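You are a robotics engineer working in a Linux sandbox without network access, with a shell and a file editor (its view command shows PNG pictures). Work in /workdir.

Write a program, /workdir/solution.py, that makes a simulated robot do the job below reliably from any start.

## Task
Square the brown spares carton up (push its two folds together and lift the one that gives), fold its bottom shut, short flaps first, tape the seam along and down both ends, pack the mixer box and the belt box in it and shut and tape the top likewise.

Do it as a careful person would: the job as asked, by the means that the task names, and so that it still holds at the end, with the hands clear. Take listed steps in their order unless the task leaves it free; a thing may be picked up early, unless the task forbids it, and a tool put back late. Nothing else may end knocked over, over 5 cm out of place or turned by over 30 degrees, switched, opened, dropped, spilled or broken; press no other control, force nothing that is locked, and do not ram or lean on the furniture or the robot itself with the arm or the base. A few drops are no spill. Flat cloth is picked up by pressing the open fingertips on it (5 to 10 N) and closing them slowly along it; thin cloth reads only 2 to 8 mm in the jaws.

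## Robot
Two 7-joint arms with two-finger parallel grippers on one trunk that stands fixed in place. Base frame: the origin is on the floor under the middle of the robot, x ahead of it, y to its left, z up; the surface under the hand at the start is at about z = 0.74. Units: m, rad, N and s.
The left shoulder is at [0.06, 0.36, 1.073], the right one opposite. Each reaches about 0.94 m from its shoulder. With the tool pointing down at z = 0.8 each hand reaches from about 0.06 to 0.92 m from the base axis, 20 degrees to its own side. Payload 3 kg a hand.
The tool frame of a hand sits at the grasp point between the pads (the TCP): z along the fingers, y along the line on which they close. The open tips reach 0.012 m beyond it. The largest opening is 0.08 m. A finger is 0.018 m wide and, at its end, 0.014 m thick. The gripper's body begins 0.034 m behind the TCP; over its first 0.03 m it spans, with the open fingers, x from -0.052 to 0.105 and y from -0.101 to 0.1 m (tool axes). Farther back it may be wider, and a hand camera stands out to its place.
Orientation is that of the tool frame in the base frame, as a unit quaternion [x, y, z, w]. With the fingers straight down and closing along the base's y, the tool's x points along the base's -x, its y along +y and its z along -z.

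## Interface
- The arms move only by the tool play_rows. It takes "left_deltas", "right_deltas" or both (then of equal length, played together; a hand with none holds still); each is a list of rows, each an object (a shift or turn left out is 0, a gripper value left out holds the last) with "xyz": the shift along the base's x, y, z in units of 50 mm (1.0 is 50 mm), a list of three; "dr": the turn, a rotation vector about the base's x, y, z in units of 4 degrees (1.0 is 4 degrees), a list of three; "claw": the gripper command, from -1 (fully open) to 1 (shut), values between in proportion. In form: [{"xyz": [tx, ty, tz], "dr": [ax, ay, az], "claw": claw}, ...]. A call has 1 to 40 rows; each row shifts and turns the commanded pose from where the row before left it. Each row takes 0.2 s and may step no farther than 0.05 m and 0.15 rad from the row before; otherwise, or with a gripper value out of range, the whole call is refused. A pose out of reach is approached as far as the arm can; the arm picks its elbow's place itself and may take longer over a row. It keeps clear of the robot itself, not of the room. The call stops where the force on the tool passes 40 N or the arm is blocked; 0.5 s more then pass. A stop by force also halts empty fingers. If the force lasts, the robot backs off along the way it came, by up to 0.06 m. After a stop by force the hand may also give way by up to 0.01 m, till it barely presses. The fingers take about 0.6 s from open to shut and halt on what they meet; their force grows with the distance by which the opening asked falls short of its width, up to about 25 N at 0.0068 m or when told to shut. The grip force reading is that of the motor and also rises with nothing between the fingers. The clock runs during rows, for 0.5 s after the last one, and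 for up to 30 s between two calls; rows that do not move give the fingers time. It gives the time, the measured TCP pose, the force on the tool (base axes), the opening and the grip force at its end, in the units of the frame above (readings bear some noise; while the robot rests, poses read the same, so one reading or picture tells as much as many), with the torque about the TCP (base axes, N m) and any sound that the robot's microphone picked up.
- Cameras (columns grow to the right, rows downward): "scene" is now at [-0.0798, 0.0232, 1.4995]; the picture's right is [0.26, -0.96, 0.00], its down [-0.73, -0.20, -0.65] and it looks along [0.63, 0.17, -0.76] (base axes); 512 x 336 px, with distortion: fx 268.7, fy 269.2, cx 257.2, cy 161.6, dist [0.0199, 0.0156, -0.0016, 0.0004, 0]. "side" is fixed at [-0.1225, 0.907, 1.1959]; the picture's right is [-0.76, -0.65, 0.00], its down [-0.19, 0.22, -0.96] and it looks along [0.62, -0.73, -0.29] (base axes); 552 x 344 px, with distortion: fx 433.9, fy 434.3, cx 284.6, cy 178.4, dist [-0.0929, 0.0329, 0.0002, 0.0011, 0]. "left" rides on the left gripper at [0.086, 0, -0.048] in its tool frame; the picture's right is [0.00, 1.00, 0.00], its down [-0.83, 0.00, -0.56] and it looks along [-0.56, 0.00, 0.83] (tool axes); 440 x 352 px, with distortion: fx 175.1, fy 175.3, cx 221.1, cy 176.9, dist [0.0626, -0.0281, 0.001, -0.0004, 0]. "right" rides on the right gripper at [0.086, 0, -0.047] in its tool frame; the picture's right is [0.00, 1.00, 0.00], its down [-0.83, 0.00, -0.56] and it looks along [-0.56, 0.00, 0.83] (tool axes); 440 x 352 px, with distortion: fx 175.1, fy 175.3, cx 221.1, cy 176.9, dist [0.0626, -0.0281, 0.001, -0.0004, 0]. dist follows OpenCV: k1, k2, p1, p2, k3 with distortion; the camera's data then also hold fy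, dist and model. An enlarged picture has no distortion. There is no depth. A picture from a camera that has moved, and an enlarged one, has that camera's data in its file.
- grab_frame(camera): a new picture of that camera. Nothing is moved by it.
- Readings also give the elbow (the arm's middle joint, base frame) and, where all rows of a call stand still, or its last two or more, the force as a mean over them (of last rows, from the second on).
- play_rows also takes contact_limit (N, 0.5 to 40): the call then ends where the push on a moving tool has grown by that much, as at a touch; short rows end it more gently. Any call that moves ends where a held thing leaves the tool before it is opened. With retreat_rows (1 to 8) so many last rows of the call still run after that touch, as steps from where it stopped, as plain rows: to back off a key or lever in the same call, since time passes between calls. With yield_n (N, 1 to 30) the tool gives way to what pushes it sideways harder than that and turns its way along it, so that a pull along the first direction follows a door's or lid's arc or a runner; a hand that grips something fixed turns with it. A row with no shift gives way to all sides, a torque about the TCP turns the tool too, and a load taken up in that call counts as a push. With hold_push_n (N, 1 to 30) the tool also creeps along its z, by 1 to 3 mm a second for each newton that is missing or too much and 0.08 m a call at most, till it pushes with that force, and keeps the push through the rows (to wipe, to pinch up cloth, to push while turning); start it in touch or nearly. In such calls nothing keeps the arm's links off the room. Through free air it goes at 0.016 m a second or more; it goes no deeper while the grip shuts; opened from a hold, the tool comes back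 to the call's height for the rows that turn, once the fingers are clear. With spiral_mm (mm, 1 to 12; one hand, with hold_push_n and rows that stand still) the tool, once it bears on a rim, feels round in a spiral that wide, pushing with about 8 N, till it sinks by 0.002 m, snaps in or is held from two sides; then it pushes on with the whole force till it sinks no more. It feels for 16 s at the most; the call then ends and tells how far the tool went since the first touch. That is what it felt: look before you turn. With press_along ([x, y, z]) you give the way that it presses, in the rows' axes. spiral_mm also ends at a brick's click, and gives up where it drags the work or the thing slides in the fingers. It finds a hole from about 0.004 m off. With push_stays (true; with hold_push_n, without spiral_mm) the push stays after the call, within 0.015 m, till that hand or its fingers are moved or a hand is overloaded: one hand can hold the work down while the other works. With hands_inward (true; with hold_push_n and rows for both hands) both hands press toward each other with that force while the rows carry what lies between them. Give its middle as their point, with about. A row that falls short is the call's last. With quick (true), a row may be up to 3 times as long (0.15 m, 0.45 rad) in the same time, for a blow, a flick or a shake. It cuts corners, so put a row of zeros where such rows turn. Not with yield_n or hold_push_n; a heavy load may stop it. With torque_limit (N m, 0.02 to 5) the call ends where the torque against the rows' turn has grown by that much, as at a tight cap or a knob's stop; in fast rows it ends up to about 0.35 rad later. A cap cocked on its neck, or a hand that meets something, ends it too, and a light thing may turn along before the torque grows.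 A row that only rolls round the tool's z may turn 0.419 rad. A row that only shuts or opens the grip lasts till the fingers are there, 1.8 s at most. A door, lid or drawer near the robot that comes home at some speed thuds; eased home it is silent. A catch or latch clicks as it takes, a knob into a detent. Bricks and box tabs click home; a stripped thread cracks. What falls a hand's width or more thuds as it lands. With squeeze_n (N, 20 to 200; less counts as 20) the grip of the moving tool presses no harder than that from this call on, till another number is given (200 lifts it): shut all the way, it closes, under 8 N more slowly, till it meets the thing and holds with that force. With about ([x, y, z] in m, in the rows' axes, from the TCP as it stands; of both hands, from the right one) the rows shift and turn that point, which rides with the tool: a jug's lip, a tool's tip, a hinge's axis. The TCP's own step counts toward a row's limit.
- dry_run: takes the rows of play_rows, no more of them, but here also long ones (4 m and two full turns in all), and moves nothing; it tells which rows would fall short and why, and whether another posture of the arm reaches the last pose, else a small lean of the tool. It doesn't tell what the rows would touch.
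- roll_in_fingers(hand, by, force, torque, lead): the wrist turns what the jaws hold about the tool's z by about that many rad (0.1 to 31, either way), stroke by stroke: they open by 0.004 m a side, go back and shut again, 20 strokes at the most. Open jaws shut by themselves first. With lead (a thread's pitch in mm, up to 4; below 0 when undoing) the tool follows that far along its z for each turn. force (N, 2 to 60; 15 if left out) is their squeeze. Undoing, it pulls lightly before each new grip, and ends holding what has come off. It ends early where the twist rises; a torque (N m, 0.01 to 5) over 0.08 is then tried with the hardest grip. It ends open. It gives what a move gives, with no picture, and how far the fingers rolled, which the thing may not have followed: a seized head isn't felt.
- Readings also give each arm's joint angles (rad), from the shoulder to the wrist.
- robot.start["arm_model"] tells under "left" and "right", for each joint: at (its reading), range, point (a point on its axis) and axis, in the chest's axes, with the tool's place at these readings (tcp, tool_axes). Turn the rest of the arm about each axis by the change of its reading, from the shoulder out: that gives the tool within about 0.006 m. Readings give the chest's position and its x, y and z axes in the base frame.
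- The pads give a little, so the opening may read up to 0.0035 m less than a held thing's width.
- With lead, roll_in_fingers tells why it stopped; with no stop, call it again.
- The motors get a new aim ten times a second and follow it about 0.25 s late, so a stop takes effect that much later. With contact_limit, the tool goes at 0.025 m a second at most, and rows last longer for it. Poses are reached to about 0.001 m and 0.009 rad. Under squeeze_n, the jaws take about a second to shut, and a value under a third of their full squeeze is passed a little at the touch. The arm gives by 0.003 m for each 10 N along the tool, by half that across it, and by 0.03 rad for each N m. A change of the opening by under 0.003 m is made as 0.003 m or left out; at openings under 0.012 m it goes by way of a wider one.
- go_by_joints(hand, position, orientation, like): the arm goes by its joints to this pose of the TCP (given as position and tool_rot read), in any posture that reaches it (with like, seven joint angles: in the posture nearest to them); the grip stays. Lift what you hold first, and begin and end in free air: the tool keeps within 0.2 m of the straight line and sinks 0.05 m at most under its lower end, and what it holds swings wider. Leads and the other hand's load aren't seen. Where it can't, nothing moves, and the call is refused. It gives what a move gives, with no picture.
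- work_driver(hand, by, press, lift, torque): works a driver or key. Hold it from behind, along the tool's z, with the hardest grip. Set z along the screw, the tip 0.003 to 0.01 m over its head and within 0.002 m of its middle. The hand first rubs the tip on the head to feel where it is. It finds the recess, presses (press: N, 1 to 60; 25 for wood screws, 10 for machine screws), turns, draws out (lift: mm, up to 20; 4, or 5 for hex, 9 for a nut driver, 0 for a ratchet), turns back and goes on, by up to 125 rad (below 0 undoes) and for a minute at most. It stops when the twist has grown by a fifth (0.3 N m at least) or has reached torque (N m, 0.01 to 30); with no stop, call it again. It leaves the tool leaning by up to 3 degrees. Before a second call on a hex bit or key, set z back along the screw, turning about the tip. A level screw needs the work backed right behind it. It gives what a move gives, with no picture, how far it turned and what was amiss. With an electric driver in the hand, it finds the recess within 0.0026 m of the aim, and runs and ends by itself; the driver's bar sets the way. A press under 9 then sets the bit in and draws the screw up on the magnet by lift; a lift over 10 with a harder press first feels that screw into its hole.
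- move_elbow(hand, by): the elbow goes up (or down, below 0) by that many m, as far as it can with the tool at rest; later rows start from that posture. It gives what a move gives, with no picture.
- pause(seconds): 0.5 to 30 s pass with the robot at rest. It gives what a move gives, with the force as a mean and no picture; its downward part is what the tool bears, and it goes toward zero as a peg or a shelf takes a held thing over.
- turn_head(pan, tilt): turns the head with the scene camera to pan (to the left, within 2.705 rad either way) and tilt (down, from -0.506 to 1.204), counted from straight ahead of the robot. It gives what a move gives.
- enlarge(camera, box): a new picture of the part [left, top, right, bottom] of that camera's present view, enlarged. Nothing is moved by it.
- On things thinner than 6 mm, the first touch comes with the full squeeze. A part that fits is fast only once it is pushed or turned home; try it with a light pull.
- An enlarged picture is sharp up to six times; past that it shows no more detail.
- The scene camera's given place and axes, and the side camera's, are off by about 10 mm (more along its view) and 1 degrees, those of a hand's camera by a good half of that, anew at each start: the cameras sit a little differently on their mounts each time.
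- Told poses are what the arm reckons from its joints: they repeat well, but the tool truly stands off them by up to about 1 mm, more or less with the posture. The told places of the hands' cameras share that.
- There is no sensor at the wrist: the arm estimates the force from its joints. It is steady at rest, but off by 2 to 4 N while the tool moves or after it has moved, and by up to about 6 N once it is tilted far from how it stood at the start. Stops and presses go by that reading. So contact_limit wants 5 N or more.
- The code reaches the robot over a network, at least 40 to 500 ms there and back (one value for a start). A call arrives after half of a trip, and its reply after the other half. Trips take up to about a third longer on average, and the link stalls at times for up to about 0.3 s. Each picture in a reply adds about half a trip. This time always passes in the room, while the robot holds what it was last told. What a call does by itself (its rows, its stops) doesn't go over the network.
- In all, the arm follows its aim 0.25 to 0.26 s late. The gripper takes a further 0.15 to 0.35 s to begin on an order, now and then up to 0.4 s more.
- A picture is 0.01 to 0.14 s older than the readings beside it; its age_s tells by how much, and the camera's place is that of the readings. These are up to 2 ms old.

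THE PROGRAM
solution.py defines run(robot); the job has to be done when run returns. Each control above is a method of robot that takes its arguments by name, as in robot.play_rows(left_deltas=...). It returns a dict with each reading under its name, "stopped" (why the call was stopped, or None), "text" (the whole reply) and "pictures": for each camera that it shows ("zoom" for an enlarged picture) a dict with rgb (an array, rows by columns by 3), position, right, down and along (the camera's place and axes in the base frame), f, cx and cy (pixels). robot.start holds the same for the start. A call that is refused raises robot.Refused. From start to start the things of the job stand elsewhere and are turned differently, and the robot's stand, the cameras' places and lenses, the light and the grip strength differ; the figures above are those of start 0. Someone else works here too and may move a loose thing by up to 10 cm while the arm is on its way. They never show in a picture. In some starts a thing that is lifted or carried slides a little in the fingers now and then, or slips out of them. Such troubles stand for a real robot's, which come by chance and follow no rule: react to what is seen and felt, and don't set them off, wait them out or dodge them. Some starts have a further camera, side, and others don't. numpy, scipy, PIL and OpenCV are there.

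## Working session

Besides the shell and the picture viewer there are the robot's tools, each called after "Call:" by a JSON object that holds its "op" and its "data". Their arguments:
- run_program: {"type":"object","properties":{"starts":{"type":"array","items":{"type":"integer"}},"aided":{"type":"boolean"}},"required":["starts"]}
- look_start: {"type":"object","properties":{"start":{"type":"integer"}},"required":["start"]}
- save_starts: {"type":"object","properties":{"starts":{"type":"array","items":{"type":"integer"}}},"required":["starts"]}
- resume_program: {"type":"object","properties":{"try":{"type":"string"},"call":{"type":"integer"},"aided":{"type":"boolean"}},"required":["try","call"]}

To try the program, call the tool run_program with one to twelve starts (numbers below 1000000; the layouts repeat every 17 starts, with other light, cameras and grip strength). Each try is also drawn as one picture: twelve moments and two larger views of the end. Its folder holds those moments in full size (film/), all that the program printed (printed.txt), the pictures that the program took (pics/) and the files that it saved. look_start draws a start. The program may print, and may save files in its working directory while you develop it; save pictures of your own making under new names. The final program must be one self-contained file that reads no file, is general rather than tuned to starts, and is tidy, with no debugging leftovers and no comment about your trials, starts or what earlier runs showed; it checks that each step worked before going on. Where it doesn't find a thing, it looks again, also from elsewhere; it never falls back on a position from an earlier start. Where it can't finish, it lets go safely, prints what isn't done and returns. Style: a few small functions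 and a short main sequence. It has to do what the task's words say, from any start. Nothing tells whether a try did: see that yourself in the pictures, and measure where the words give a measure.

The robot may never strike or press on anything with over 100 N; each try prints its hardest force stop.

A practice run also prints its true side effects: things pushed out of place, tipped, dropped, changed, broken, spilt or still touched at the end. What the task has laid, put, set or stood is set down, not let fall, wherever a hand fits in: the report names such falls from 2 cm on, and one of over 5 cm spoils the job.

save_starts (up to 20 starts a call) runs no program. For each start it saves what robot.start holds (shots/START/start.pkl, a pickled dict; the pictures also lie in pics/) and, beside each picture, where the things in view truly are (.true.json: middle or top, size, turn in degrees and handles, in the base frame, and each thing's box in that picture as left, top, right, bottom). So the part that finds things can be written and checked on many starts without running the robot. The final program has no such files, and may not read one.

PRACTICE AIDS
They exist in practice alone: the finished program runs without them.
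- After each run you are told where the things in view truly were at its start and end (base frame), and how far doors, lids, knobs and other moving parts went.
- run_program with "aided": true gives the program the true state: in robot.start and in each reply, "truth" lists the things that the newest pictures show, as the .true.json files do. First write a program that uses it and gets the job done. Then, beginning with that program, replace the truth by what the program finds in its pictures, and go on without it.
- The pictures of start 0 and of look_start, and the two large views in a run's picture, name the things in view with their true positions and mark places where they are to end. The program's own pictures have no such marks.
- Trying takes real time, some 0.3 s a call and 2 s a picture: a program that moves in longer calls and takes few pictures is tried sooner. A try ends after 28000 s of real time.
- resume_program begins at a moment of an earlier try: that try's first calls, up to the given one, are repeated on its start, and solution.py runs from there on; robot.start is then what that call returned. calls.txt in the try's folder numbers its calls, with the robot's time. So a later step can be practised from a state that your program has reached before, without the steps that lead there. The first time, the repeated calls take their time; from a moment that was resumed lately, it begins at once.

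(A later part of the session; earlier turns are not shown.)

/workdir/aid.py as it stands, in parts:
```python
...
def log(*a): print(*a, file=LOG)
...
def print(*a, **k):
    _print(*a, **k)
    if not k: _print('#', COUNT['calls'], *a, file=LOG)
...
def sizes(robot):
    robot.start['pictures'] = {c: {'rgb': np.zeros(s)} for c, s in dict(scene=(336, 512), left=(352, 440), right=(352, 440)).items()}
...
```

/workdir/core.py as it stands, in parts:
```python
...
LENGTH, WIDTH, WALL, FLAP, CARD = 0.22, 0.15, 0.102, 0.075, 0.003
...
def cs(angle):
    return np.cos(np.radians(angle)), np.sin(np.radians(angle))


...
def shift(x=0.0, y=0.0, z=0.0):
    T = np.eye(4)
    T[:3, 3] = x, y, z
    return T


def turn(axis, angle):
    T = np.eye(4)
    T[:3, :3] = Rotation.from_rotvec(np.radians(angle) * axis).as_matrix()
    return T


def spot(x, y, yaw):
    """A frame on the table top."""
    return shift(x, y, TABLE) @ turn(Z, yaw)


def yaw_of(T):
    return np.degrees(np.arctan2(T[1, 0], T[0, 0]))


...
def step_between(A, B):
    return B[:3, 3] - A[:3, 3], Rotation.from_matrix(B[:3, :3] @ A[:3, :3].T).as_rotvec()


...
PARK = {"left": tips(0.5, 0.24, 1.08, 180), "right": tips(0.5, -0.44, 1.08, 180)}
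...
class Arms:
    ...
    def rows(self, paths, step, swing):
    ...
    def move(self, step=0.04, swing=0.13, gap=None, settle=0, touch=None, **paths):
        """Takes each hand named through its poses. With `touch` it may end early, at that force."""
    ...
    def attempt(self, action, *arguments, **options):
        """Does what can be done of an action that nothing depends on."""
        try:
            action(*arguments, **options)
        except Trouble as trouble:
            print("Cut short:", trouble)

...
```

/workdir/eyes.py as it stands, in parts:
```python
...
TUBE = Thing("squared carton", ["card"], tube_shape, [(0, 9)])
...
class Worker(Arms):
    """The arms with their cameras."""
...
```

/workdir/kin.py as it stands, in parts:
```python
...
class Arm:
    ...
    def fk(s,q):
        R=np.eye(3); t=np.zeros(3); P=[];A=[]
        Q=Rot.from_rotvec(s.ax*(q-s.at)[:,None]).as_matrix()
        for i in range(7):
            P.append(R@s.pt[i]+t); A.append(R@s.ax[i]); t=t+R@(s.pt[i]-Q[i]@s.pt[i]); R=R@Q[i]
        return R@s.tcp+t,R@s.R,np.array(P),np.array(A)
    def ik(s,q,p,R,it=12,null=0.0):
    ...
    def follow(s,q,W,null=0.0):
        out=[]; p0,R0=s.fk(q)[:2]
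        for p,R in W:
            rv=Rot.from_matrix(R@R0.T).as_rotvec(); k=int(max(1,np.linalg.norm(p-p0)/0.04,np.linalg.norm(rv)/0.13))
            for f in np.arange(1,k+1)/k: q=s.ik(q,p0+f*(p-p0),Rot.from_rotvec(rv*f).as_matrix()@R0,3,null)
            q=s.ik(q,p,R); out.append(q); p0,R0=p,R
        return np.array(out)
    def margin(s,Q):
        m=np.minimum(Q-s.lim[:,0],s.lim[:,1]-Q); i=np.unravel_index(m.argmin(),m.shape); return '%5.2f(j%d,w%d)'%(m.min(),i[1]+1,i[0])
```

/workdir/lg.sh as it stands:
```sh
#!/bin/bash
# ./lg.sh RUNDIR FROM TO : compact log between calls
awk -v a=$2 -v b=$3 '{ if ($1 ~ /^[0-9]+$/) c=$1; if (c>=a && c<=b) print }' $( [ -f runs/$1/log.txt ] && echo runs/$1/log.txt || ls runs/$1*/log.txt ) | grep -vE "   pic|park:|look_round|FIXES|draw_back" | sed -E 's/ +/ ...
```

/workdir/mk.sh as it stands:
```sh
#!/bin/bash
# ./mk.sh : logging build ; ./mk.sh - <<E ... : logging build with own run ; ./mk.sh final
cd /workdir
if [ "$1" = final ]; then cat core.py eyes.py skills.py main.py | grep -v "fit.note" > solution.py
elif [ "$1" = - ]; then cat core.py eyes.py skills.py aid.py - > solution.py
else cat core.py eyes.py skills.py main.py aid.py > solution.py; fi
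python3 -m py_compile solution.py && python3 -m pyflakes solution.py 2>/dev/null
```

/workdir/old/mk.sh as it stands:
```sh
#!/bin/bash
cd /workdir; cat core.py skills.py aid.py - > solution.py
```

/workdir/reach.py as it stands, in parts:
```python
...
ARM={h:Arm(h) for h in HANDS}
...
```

```bash
cd /workdir && ./lg.sh 073_start77 138 170 230
```

```text
 fit carton slr OK [.54 -.11] 23.3 [3 88 88 66 58] (428, .84, .0, 53906, .4) err(-.1 -.1 .3)
 fit tape gun s OK [.45 -.515] 33.4 [] (233, 1.0, .0, 9304, .41) err(-2.4 1.4 -.6)
141 pick:528 t332 R[.495 -.486 .84 ] F[0 0 0] g80.0 | Bb=53 fbf=53 lbf=90 lw=87 rbf=90 [.567, -.182, .866] y23 t90 
 fit tape gun r OK [.453 -.514] 33.5 [] (223, .96, .0, 10943, .56) err(1.0 1.2 -.5)
143 pick:530 t336 R[.498 -.484 .767] F[0 0 1] g80.0 | Bb=53 fbf=53 lbf=90 lw=87 rbf=90 [.567, -.182, .866] y23 t90 
144 grip:156 t338 R[.498 -.484 .767] F[0 0 1] g22.1 | GUN h[54 -1 -2] sag.1 tw.2 Bb=53 fbf=53 lbf=90 lw=87 rbf=90 [.567, -.182, .866] y23 t90 
 handle slope -.1 depth -12.5 grip 26
146 tape_seam:890 t341 R[.498 -.484 .999] F[0 0 -4] g21.9 | GUN h[55 0 -2] sag.2 tw-.6 Bb=53 fbf=53 lbf=90 lw=87 rbf=90 [.567, -.182, .866] y23 t90 
147 tape_seam:891 t343 R[.515 -.428 1.028] F[1 -1 1] g.0 thud | Bb=53 fbf=53 lbf=90 lw=87 rbf=90 [.567, -.182, .866] y23 t90 STOP in row 4 (right hand): the held thing left the tool; the commanded pose is now the measured 
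# 147 Trouble: stopped in row 4 (right hand): the held thing left the tool; the commanded pose is now the measured one
148 let_go:197 t344 L[.5 .24 1.092] F[1 -1 1] g74.5 | Bb=53 fbf=53 lbf=90 lw=87 rbf=90 [.567, -.182, .866] y23 t90 
149 let_go:198 t345 L[.5 .24 1.092] F[1 -1 1] g74.5 | Bb=53 fbf=53 lbf=90 lw=87 rbf=90 [.567, -.182, .866] y23 t90 
150 let_go:199 t346 L[.5 .24 1.092] F[1 -1 1] g74.5 | Bb=53 fbf=53 lbf=90 lw=87 rbf=90 [.567, -.182, .866] y23 t90 
151 let_go:197 t347 R[.514 -.428 1.028] F[0 -1 0] g75.1 | Bb=53 fbf=53 lbf=90 lw=87 rbf=90 [.567, -.182, .866] y23 t90 
152 let_go:198 t349 R[.532 -.435 1.105] F[1 0 0] g75.1 | Bb=53 fbf=53 lbf=90 lw=87 rbf=90 [.567, -.182, .866] y23 t90 
153 let_go:199 t350 R[.532 -.435 1.105] F[1 0 0] g75.1 | Bb=53 fbf=53 lbf=90 lw=87 rbf=90 [.567, -.182, .866] y23 t90 
 fit carton slr OK [.54 -.11] 23.2 [3 90 90 89 88] (411, .81, .0, 50120, .43) err(.1 -.1 .2)
 fit carton slr OK [.54 -.11] 23.2 [3 88 88 55 48] (455, .87, .0, 50950, .42) err(-.2 -.1 .2)
 fit tape gun s NO [.427 -.555] 69.6 [] (69, .34, .051, -14316, .12) err(6.3 -.6 -22.4)
 fit tape gun l NO [.806 -.24 ] -120.0 [] (0, .0, .0, -1645, .0) err(307.3 -389.7 -32.0)
 fit tape gun l NO [.814 -.135] 30.0 [] (0, .0, .0, -1357, .0) err(412.4 -401.2 -62.0)
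 fit tape gun r NO [.436 -.563] 72.7 [] (40, .54, .043, -2036, .16) err(-2.3 -9.3 -19.3)
165 survey:454 t370 L[.53 .49 1.092] F[-1 -1 1] g74.5 R[.53 -.69 1.092] F[1 -1 1] g75.1 | [.567, -.182, .866] y23 t90 
 fit tape gun s NO [.428 -.555] 69.7 [] (75, .37, .053, -14391, .13) err(5.8 -1.5 -22.3)
 fit tape gun l NO [.874 -.112] -120.0 [] (0, .0, .0, -826, .0) err(432.8 -462.3 -32.0)
 fit tape gun l NO [.965 .679] 80.0 [] (0, .0, .0, -1269, .0) err(1220.9 -581.3 -12.0)
 fit tape gun r NO [.437 -.563] 73.1 [] (26, .5, .054, -3967, .1) err(-2.5 -10.2 -18.9)
# 169 Trouble: the tape gun is not to be seen
170 let_go:197 t375 L[.53 .49 1.092] F[-1 -1 1] g74.5 | [.567, -.182, .866] y23 t90 
```

View /workdir/runs/073_start77/film.png

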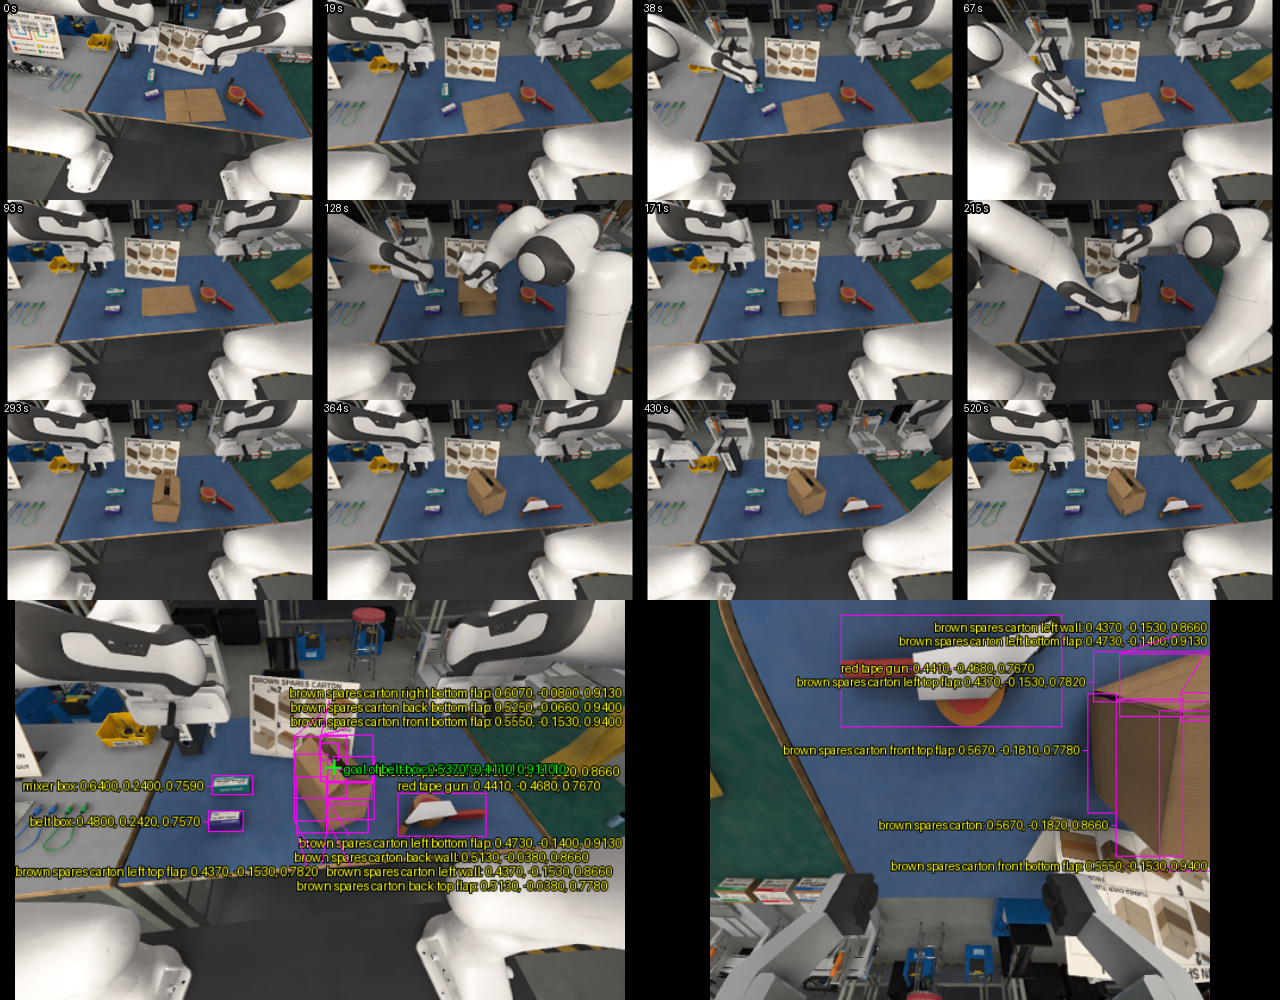

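```bash
cd /workdir && cat reach.py kin.py | head -120
```

```text
"""offline reach check: fake arms follow the paths from the park posture"""
import numpy as np, sys
from kin import Arm
exec(open('core.py').read()+open('eyes.py').read()+open('skills.py').read())
np.seterr(all='ignore')
ARM={h:Arm(h) for h in HANDS}
for a in ARM.values(): a.lim[3,0]=0.5
def chain(h,q):
    p,R,P,A=ARM[h].fk(q); z=R[:,2]; K=[P[0],P[3],P[4],p-0.222*z,p-0.11*z]
    return np.vstack([np.linspace(a,b,6) for a,b in zip(K,K[1:])])
class Fake(Worker):
    sounds='rip snap'
    def __setattr__(s,k,v):
        if k!='sounds': object.__setattr__(s,k,v)
    def __init__(s):
        s.worst={h:(9,0,0) for h in HANDS}; s.d=(9,0); s.n=0; s.places={}; s.taken_at={}; s.low=9; s.things={}; s.Q=[]; s.park()
    def park(s):
        s.aim=dict(PARK); s.q={h:ARM[h].ik(np.array(POSTURE[h]),PARK[h][:3,3],PARK[h][:3,:3]) for h in HANDS}
    def move(s,**k):
        P={h:k[h] for h in HANDS if h in k}; s.n+=1
        for i in range(max(map(len,P.values()))):
            for h in P:
                T=P[h][min(i,len(P[h])-1)]; a=ARM[h]; s.aim[h]=T
                if s.worst[h][0]<-0.5: continue
                s.q[h]=q=a.follow(s.q[h],[(T[:3,3],T[:3,:3])],null=0.05)[0]
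                m=np.minimum(q-a.lim[:,0],a.lim[:,1]-q); v=m.min() if np.linalg.norm(a.fk(q)[0]-T[:3,3])<0.002 else -9
                if v<s.worst[h][0]: s.worst[h]=(max(v,-9),m.argmin()+1,s.n)
            C=[chain(h,s.q[h]) for h in HANDS]; s.low=min(s.low,*(c[:,2].min()-TABLE for c in C))
            s.d=min(s.d,(np.linalg.norm(C[0][:,None]-C[1][None],axis=2).min(),s.n))
        s.Q.append(dict(s.q))
    def pose(s,h): return s.aim[h]
    def grip(s,*a): pass
    def call(s,*a,**k): pass
    def jaws(s,*a): pass
    def confirm(s,thing,pose,*a): return pose
    def find(s,thing): return seen(thing,s.things[thing])
    def set_down(s,hand,goal,gap): s.move(**{hand:[goal]})
    def __str__(f): return ' '.join('%5.2f j%d m%-2d'%f.worst[h] if f.worst[h][0]<9 else '      -     ' for h in HANDS)+' d%.2f m%d low%.2f'%(*f.d,f.low)
def seen(thing,pose): return Seen(thing,pose,np.zeros(5),0,0,0)
handle_in_hand=lambda w: np.eye(4)
import pickle,numpy as np
from scipy.spatial.transform import Rotation as Rot
S=pickle.load(open('/workdir/shots/1/start.pkl','rb')); CH=np.array([0,0,1.073])
class Arm:
    def __init__(s,h):
        m=S['arm_model'][h]; s.at=np.array(m['at']); s.lim=np.array(m['range']); s.pt=np.array(m['point'])+CH; s.ax=np.array(m['axis']); s.ax/=np.linalg.norm(s.ax,axis=1)[:,None]
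        s.tcp=np.array(m['tcp'])+CH; s.R=Rot.from_matrix(np.array(m['tool_axes']).T).as_matrix(); s.home=s.at.copy()
    def fk(s,q):
        R=np.eye(3); t=np.zeros(3); P=[];A=[]
        Q=Rot.from_rotvec(s.ax*(q-s.at)[:,None]).as_matrix()
        for i in range(7):
            P.append(R@s.pt[i]+t); A.append(R@s.ax[i]); t=t+R@(s.pt[i]-Q[i]@s.pt[i]); R=R@Q[i]
        return R@s.tcp+t,R@s.R,np.array(P),np.array(A)
    def ik(s,q,p,R,it=12,null=0.0):
        q=q.copy()
        for _ in range(it):
            p0,R0,P,A=s.fk(q); e=np.r_[p-p0,Rot.from_matrix(R@R0.T).as_rotvec()]
            J=np.vstack([np.cross(A,p0-P).T,A.T]); Ji=J.T@np.linalg.inv(J@J.T+1e-5*np.eye(6))
            g=np.exp(-(q-s.lim[:,0])/0.25)-np.exp(-(s.lim[:,1]-q)/0.25)
            q=q+Ji@e+null*(np.eye(7)-Ji@J)@np.clip(g,-1,1)
            if np.abs(e).max()<1e-4 and not null: break
        return q
    def follow(s,q,W,null=0.0):
        out=[]; p0,R0=s.fk(q)[:2]
        for p,R in W:
            rv=Rot.from_matrix(R@R0.T).as_rotvec(); k=int(max(1,np.linalg.norm(p-p0)/0.04,np.linalg.norm(rv)/0.13))
            for f in np.arange(1,k+1)/k: q=s.ik(q,p0+f*(p-p0),Rot.from_rotvec(rv*f).as_matrix()@R0,3,null)
            q=s.ik(q,p,R); out.append(q); p0,R0=p,R
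        return np.array(out)
    def margin(s,Q):
        m=np.minimum(Q-s.lim[:,0],s.lim[:,1]-Q); i=np.unravel_index(m.argmin(),m.shape); return '%5.2f(j%d,w%d)'%(m.min(),i[1]+1,i[0])
```

```bash
cd /workdir && grep -l "robot's body" runs/0[4-7]*/log.txt; grep -h "robot's body" runs/0[4-7]*/log.txt | grep -v let_go | sed -E 's/ +/ /g; s/\|.*(left|right) hand out/| \1/' | cut -c1-220 | head -20; echo; grep -h "swing_up" runs/069_start51/log.txt | sed -E 's/ +/ /g' | cut -c1-200
```

```text
runs/067_start43/log.txt
runs/067_start48/log.txt
runs/073_start68/log.txt
203 leave:826 t470 R[ 0.227 -0.221 1.031] F[10 3 -4] g22.3 | right of reach, approached as far as the arm can: row 1 (row 1: the arm would meet the robot's body; short by 0.008 m and 0.0 rad)
518 leave:826 t1255 R[ 0.224 -0.208 0.998] F[ 4 0 -4] g21.9 | right of reach, approached as far as the arm can: row 1 (row 1: the arm would meet the robot's body; short by 0.015 m and 0.0 rad)
86 swing_up:637 t176 L[0.44 0.09 0.896] F[ 1 -1 -1] g49.8 | left of reach, approached as far as the arm can: row 3 (row 3: the arm would meet the robot's body; short by 0.008 m and 0.0 rad)
93 park:182 t182 L[0.437 0.091 0.909] F[ 3 -1 0] g74.9 R[ 0.5 -0.44 1.091] F[0 1 0] g75.0 | left of reach, approached as far as the arm can: row 1 (row 1: the arm would meet the robot's body; short by 0.038 m and 0.0 rad

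87 swing_up:625 t201 L[0.397 0.096 0.894] F[ 0 -2 -4] g50.2 | lw=92 [0.553, 0.099, 0.742] y-89 t0 
89 swing_up:627 t203 L[0.443 0.097 0.895] F[ 1 -2 -4] g50.2 | lw=92 [0.553, 0.099, 0.742] y-89 t0 
91 swing_up:634 t212 L[0.569 0.017 0.992] F[ 0 1 -1] g3.0 | Bb=-2 lw=88 [0.531, -0.13, 0.875] y-10 t88 
94 swing_up:636 t217 L[0.569 0.018 1.071] F[ 0 1 -1] g49.8 | lw=87 [0.529, -0.132, 0.866] y-10 t90 
220 swing_up:625 t543 L[ 0.435 -0.078 0.964] F[ 1 -2 -4] g49.8 | Bb=90 fbf=90 lbf=89 lw=87 [0.614, -0.112, 0.853] y111 t87 
222 swing_up:627 t545 L[ 0.48 -0.079 0.964] F[ 1 -3 -6] g49.8 | Bb=90 fbf=90 lbf=89 lw=87 rbf=89 [0.614, -0.112, 0.853] y111 t87 
224 swing_up:634 t552 L[ 0.664 -0.077 0.917] F[0 0 0] g3.0 | Bb=90 fbf=90 lbf=89 ltf=-2 lw=87 rbf=89 [0.543, -0.135, 0.797] y168 t89 
227 swing_up:636 t557 L[ 0.664 -0.077 0.998] F[0 1 0] g50.2 | Bb=90 fbf=90 lbf=89 lw=87 rbf=89 [0.54, -0.135, 0.792] y168 t90 
```

```bash
cd /workdir && cat rs.sh; sed -n 80,86p runs/073_start68/calls.txt; ./mk.sh - <<'E'
def run(robot):
    sizes(robot); w = Worker(robot)
    def show(tag): log('@', tag, np.round(w.now["left_joint angles"], 2).tolist(), w.now['left_elbow'])
    def dry(path, step=0.04):
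        aim = dict(w.aim); rows = w.rows({'left': path}, step, 0.13); w.aim = aim
        r = robot.dry_run(left_deltas=rows['left'][:40]); return len(rows['left']), r['text'][:300].replace('\n', ' ')
    show('start')
    _, long, high = TUBE.size
    for y in (0.095, 0.13, 0.05, 0.0, -0.055):
        for lean in (0, 20, -20):
            hold = shift(0, 0.016 - long / 2, (high - CARD) / 2) @ turn(X, -90) @ turn(Z, 180) @ turn(Y, -lean)
            grasp = spot(0.558, y, -87.4) @ shift(z=high / 2) @ hold
            log('@', y, lean, grasp[:3, 2].round(2), grasp[:3, 0].round(2), dry([shift(z=0.08) @ grasp @ shift(z=-0.06), grasp @ shift(z=-0.045), grasp]))
    hold = shift(0, 0.016 - long / 2, (high - CARD) / 2) @ turn(X, -90) @ turn(Z, 180)
    grasp = spot(0.558, 0.095, -87.4) @ shift(z=high / 2) @ hold
    w.move(left=[shift(z=0.08) @ grasp @ shift(z=-0.06)], gap=0.05); show('a')
    w.move(left=[grasp @ shift(z=-0.045)]); show('b')
    w.attempt(w.move, left=[grasp], step=0.02); show('c')
E
```

```text
#!/bin/bash
# ./rs.sh RUN FIRST [LAST] : build a resume program with the fixes and places of that run
cd /workdir; L=runs/$1/log.txt; [ -f $L ] || L=$(ls runs/$1*/log.txt | head -1)
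F=$(grep FIXES $L | tail -1 | sed 's/.*FIXES //'); P=$(grep PLACES $L | head -1 | sed 's/.*PLACES //')
./mk.sh - <<EE
def run(robot):
    log('FIXES', $F)
    try: resume(robot, $F, $P, $2, ${3:-99})
    except Trouble as t: print('GAVE UP', t)
EE
80 164.9 s play_rows
81 165.0 s enlarge
82 165.2 s enlarge
83 169.8 s play_rows
84 174.4 s play_rows
85 174.5 s enlarge
86 175.8 s play_rows
```

Call:
{"op": "resume_program", "data": {"try": "073_start68", "call": 83, "aided": true}}

```text
start 68: the program ran to its end; ended at 177 s after 18 calls; force stops 0; side effects: none; picture: runs/074_start68/film.png
truly, at the start (base frame, m): brown spares carton middle [0.586, -0.001, 0.742], turned -15.0 degrees; mixer box middle [0.657, 0.243, 0.759], turned -178.0 degrees; brown spares carton inside top [0.575, -0.044, 0.818], turned -15.0 degrees; belt box middle [0.441, 0.292, 0.757], turned 155.0 degrees; red tape gun middle [0.54, -0.276, 0.769], turned 8.0 degrees; brown spares carton back bottom flap middle [0.708, -0.126, 0.751], turned to 0.0 degrees (shut 90.0, open 0.0); brown spares carton front bottom flap middle [0.564, -0.087, 0.742], turned to 0.0 degrees (shut 90.0, open 0.0); brown spares carton left bottom flap middle [0.531, -0.074, 0.748], turned to 0.0 degrees (shut 90.0, open 0.0); brown spares carton back wall middle [0.731, -0.04, 0.751], turned to 178.0 degrees (shut 90.0, open 0.0); brown spares carton left wall middle [0.553, 0.008, 0.748], turned to 2.0 degrees (shut 90.0, open 0.0); brown spares carton left top flap middle [0.574, 0.09, 0.748], turned to 0.0 degrees (shut 90.0, open 0.0); brown spares carton front top flap middle [0.609, 0.085, 0.742], turned to 0.0 degrees (shut 90.0, open 0.0); brown spares carton back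 top flap middle [0.754, 0.046, 0.751], turned to 0.0 degrees (shut 90.0, open 0.0); brown spares carton right top flap middle [0.787, 0.033, 0.744], turned to -0.0 degrees (shut 90.0, open 0.0)
truly, at the end (base frame, m): brown spares carton middle [0.556, 0.094, 0.742], turned -88.0 degrees; mixer box middle [0.66, 0.396, 0.759], turned 90.0 degrees; brown spares carton inside top [0.512, 0.092, 0.818], turned -88.0 degrees; belt box middle [0.44, 0.397, 0.757], turned 90.0 degrees; brown spares carton back bottom flap middle [0.467, 0.098, 0.895], turned to -0.0 degrees (shut 90.0, open 0.0); brown spares carton back wall middle [0.556, 0.101, 0.895], turned to 87.4 degrees (shut 90.0, open 0.0); brown spares carton right bottom flap middle [0.476, -0.017, 0.818], turned to 0.0 degrees (shut 90.0, open 0.0); brown spares carton left bottom flap middle [0.467, 0.206, 0.819], turned to 0.0 degrees (shut 90.0, open 0.0); brown spares carton front bottom flap middle [0.468, 0.091, 0.742], turned to 0.1 degrees (shut 90.0, open 0.0); brown spares carton right wall middle [0.561, -0.014, 0.819], turned to 92.6 degrees (shut 90.0, open 0.0); brown spares carton left wall middle [0.552, 0.209, 0.819], turned to 92.6 degrees (shut 90.0, open 0.0); brown spares carton back top flap middle [0.645, 0.105, 0.895], turned to 0.0 degrees (shut 90.0, open 0.0); brown spares carton right top flap middle [0.646, -0.011, 0.818], turned to 0.0 degrees (shut 90.0, open 0.0); brown spares carton left top flap middle [0.637, 0.213, 0.819], turned to 0.0 degrees (shut 90.0, open 0.0); brown spares carton front top flap middle [0.645, 0.098, 0.742], turned to 0.1 degrees (shut 90.0, open 0.0); red tape gun middle [0.534, -0.284, 0.769], turned 10.0 degrees
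truly, parts that move: brown spares carton back bottom flap turns from 90 (shut) to 0 (open) degrees: 0 at the start, 0 to 0 on the way, -0 at the end; brown spares carton front bottom flap turns from 90 (shut) to 0 (open) degrees: 0 at the start, 0 to 0.1 on the way, 0.1 at the end; brown spares carton left bottom flap turns from 90 (shut) to 0 (open) degrees: 0 at the start, 0 to 0 on the way, 0 at the end; brown spares carton back wall turns from 90 (shut) to 0 (open) degrees: 178 at the start, 45 to 178 on the way, 87.4 at the end; brown spares carton left wall turns from 90 (shut) to 0 (open) degrees: 2 at the start, 2 to 135 on the way, 92.6 at the end; brown spares carton left top flap turns from 90 (shut) to 0 (open) degrees: 0 at the start, 0 to 0 on the way, 0 at the end; brown spares carton front top flap turns from 90 (shut) to 0 (open) degrees: 0 at the start, 0 to 0.1 on the way, 0.1 at the end; brown spares carton back top flap turns from 90 (shut) to 0 (open) degrees: 0 at the start, 0 to 0 on the way, 0 at the end
Cut short: a pose was out of reach
```

```bash
cd /workdir && d=$(ls -d runs/* | tail -1); echo $d; grep -E '^[@#]' $d/log.txt | cut -c1-330; python3 -c "
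from kin import *
print(Arm('left').lim.T)"
```

```text
runs/074_start68
@ start [-0.22, -0.33, 0.44, 2.33, 0.15, 1.12, 0.14] [0.038, 0.3191, 1.3961]
@ 0.095 0 [1.   0.05 0.  ] [-0.05  1.   -0.  ] (21, 'every row is in reach')
@ 0.095 20 [ 0.95 -0.3   0.  ] [ 0.3   0.95 -0.  ] (23, 'every row is in reach')
@ 0.095 -20 [0.92 0.38 0.  ] [-0.38  0.92 -0.  ] (20, 'every row is in reach')
@ 0.13 0 [1.   0.05 0.  ] [-0.05  1.   -0.  ] (21, 'every row is in reach')
@ 0.13 20 [ 0.95 -0.3   0.  ] [ 0.3   0.95 -0.  ] (23, 'every row is in reach')
@ 0.13 -20 [0.92 0.38 0.  ] [-0.38  0.92 -0.  ] (20, 'every row is in reach')
@ 0.05 0 [1.   0.05 0.  ] [-0.05  1.   -0.  ] (21, 'every row is in reach')
@ 0.05 20 [ 0.95 -0.3   0.  ] [ 0.3   0.95 -0.  ] (23, 'every row is in reach')
@ 0.05 -20 [0.92 0.38 0.  ] [-0.38  0.92 -0.  ] (20, 'every row is in reach')
@ 0.0 0 [1.   0.05 0.  ] [-0.05  1.   -0.  ] (21, 'every row is in reach')
@ 0.0 20 [ 0.95 -0.3   0.  ] [ 0.3   0.95 -0.  ] (23, 'every row is in reach')
@ 0.0 -20 [0.92 0.38 0.  ] [-0.38  0.92 -0.  ] (20, 'every row is in reach')
@ -0.055 0 [1.   0.05 0.  ] [-0.05  1.   -0.  ] (21, 'every row is in reach')
@ -0.055 20 [ 0.95 -0.3   0.  ] [ 0.3   0.95 -0.  ] (23, 'every row is in reach')
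@ -0.055 -20 [0.92 0.38 0.  ] [-0.38  0.92 -0.  ] (20, 'every row is in reach')
@ a [-0.33, -1.66, 1.71, 2.9, -0.71, -0.07, 0.88] [-0.2109, 0.1822, 1.0319]
@ b [-0.4, -1.72, 1.91, 2.76, -0.85, -0.02, 1.22] [-0.193, 0.1669, 0.9979]
# 3 Cut short: a pose was out of reach
@ c [-0.58, -1.72, 1.82, 2.58, -1.51, 0.0, 1.8] [-0.1539, 0.1229, 1.0058]
[[-2.86234 -1.72788 -2.86234  0.10472 -2.86234 -0.57596 -3.64774]
 [ 2.86234  1.72788  2.86234  3.03687  2.86234  3.12414  2.07694]]
```

```bash
cd /workdir && cat > t.py <<'E'
from reach import *
np.set_printoptions(precision=2,suppress=True,linewidth=200)
a=ARM['left']
def path(y,lean=0,thing=TUBE,yaw=-10,x=0.558,cy=-88,goal=(0.555,-0.0585)):
    _, long, high = thing.size; lying=spot(x,y,cy)
    hold = shift(0, 0.016 - long / 2, (high - CARD) / 2) @ turn(X, -90) @ turn(Z, 180) @ turn(Y, -lean)
    grasp = lying @ shift(z=high / 2) @ hold
    W=[shift(z=0.08) @ grasp @ shift(z=-0.06), grasp @ shift(z=-0.045), grasp]
    across=step_between(lying, spot(*goal,0))[0]
    for k in np.linspace(0, 1, 10):
        c, s = cs(90 * k)
        middle = shift(*(k * across)) @ lying @ shift(z=0.015 + (long * s + high * c) / 2)
        W.append(middle @ turn(Z, k * (yaw - yaw_of(lying))) @ turn(X, -90 * k) @ hold)
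    return W
def go(q,W,null=0.05):
    Q=a.follow(q,[(T[:3,3],T[:3,:3]) for T in W],null=null); E=np.array([a.fk(x)[2][3] for x in Q]); return Q,E
if __name__=='__main__':
  for null in (0,0.02,0.05):
    for j1 in (-0.22,-0.03,0.25,0.6):
        q=a.ik(np.array([j1,-0.3,0.25-j1,2.33,0.1,1.1,0.2]),PARK['left'][:3,3],PARK['left'][:3,:3])
        for y in (0.095,-0.055):
            Q,E=go(q,path(y),null); print(null,q[:3],y,'a',Q[0],'c',Q[2],E[2],'miny %.2f'%E[:,1].min(),a.margin(Q))
E
python3 t.py
```

```text
0 [-0.21 -0.32  0.44] 0.095 a [-0.33 -1.68  1.7   2.91 -0.75 -0.09  0.9 ] c [-0.52 -1.91  1.92  2.73 -0.63 -0.2   1.09] [-0.15  0.15  0.94] miny 0.09 -0.19(j2,w2)
0 [-0.21 -0.32  0.44] -0.055 a [-0.53 -1.23  1.71  2.45 -1.05  0.42  0.97] c [-0.75 -1.44  1.84  2.3  -1.06  0.32  1.16] [-0.12  0.09  1.09] miny 0.09  0.29(j2,w2)
0 [-0.03 -0.3   0.28] 0.095 a [-0.38 -1.41  1.6   2.78 -1.49  0.16  1.46] c [-0.64 -1.64  1.83  2.54 -1.67  0.09  1.93] [-0.14  0.11  1.03] miny 0.11 -58.94(j4,w10)
0 [-0.03 -0.3   0.28] -0.055 a [-0.7  -0.67  1.92  2.41 -1.5   0.91  1.15] c [-0.99 -0.93  2.1   2.25 -1.54  0.79  1.34] [-0.03  0.09  1.23] miny 0.09  0.47(j3,w12)
0 [ 0.23 -0.29  0.03] 0.095 a [-0.18 -0.13  1.32  2.83 -1.92  1.32  1.29] c [-0.07  0.54  0.93  2.71 -2.38  1.82  1.21] [0.27 0.31 1.32] miny 0.28  0.21(j4,w0)
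0 [ 0.23 -0.29  0.03] -0.055 a [ 0.43  0.38  0.86  2.43 -1.95  1.69  1.05] c [ 0.46  0.64  0.69  2.31 -2.17  1.74  1.11] [0.25 0.21 1.29] miny 0.20  0.61(j4,w0)
0 [ 0.57 -0.3  -0.28] 0.095 a [ 0.52 -0.04  0.6   2.83 -1.95  1.41  1.26] c [ 0.45  0.36  0.49  2.68 -2.21  1.62  1.36] [0.2  0.25 1.34] miny 0.24  0.20(j4,w0)
0 [ 0.57 -0.3  -0.28] -0.055 a [ 0.8   0.28  0.48  2.42 -1.87  1.56  1.09] c [ 0.77  0.54  0.38  2.29 -2.05  1.59  1.18] [0.2  0.18 1.3 ] miny 0.17  0.62(j4,w0)
0.02 [-0.21 -0.32  0.44] 0.095 a [-0.33 -1.68  1.7   2.9  -0.78 -0.09  0.93] c [-0.52 -1.92  1.91  2.72 -0.67 -0.2   1.13] [-0.15  0.15  0.94] miny 0.09 -0.19(j2,w2)
0.02 [-0.21 -0.32  0.44] -0.055 a [-0.53 -1.22  1.71  2.45 -1.06  0.43  0.98] c [-0.76 -1.42  1.85  2.29 -1.09  0.34  1.18] [-0.11  0.08  1.1 ] miny 0.08  0.31(j2,w2)
0.02 [-0.03 -0.3   0.28] 0.095 a [-0.38 -1.35  1.6   2.78 -1.52  0.21  1.47] c [-0.67 -1.52  1.84  2.55 -1.7   0.2   1.89] [-0.14  0.1   1.07] miny 0.09  0.19(j7,w2)
0.02 [-0.03 -0.3   0.28] -0.055 a [-0.71 -0.67  1.93  2.4  -1.51  0.92  1.15] c [-0.99 -0.93  2.1   2.25 -1.54  0.79  1.34] [-0.03  0.09  1.23] miny 0.09  0.48(j3,w12)
0.02 [ 0.23 -0.29  0.03] 0.095 a [-0.17 -0.13  1.31  2.83 -1.92  1.33  1.29] c [-0.07  0.54  0.93  2.71 -2.38  1.82  1.21] [0.27 0.31 1.32] miny 0.28  0.21(j4,w0)
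0.02 [ 0.23 -0.29  0.03] -0.055 a [ 0.43  0.38  0.86  2.43 -1.95  1.69  1.05] c [ 0.46  0.64  0.68  2.31 -2.17  1.74  1.11] [0.25 0.21 1.29] miny 0.20  0.61(j4,w0)
0.02 [ 0.57 -0.3  -0.28] 0.095 a [ 0.52 -0.04  0.6   2.83 -1.95  1.41  1.26] c [ 0.45  0.36  0.48  2.68 -2.21  1.62  1.36] [0.2  0.25 1.34] miny 0.24  0.20(j4,w0)
0.02 [ 0.57 -0.3  -0.28] -0.055 a [ 0.8   0.28  0.48  2.42 -1.87  1.56  1.09] c [ 0.77  0.54  0.37  2.29 -2.05  1.59  1.18] [0.2  0.18 1.3 ] miny 0.17  0.62(j4,w0)
0.05 [-0.21 -0.32  0.44] 0.095 a [-0.33 -1.67  1.69  2.89 -0.83 -0.09  0.97] c [-0.53 -1.92  1.9   2.71 -0.73 -0.2   1.18] [-0.15  0.15  0.94] miny 0.09 -0.19(j2,w2)
0.05 [-0.21 -0.32  0.44] -0.055 a [-0.53 -1.21  1.71  2.44 -1.08  0.44  0.99] c [-0.77 -1.39  1.86  2.29 -1.13  0.36  1.2 ] [-0.11  0.08  1.11] miny 0.08  0.34(j2,w2)
0.05 [-0.03 -0.3   0.28] 0.095 a [-0.38 -1.28  1.6   2.78 -1.55  0.28  1.47] c [-0.71 -1.39  1.86  2.56 -1.72  0.32  1.85] [-0.13  0.09  1.11] miny 0.09  0.23(j7,w2)
0.05 [-0.03 -0.3   0.28] -0.055 a [-0.71 -0.66  1.93  2.4  -1.51  0.92  1.15] c [-1.   -0.92  2.11  2.25 -1.54  0.8   1.34] [-0.03  0.09  1.23] miny 0.09  0.51(j3,w12)
0.05 [ 0.23 -0.29  0.03] 0.095 a [-0.16 -0.12  1.29  2.83 -1.92  1.33  1.29] c [-0.06  0.54  0.93  2.71 -2.38  1.82  1.21] [0.27 0.31 1.32] miny 0.28  0.21(j4,w0)
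0.05 [ 0.23 -0.29  0.03] -0.055 a [ 0.43  0.38  0.86  2.43 -1.95  1.69  1.05] c [ 0.47  0.64  0.68  2.31 -2.17  1.74  1.11] [0.25 0.21 1.29] miny 0.20  0.61(j4,w0)
0.05 [ 0.57 -0.3  -0.28] 0.095 a [ 0.53 -0.04  0.6   2.83 -1.95  1.41  1.26] c [ 0.46  0.36  0.48  2.68 -2.21  1.62  1.36] [0.2  0.25 1.34] miny 0.24  0.20(j4,w0)
0.05 [ 0.57 -0.3  -0.28] -0.055 a [ 0.8   0.28  0.48  2.42 -1.87  1.56  1.09] c [ 0.78  0.54  0.37  2.29 -2.04  1.59  1.18] [0.2  0.18 1.3 ] miny 0.17  0.62(j4,w0)
```

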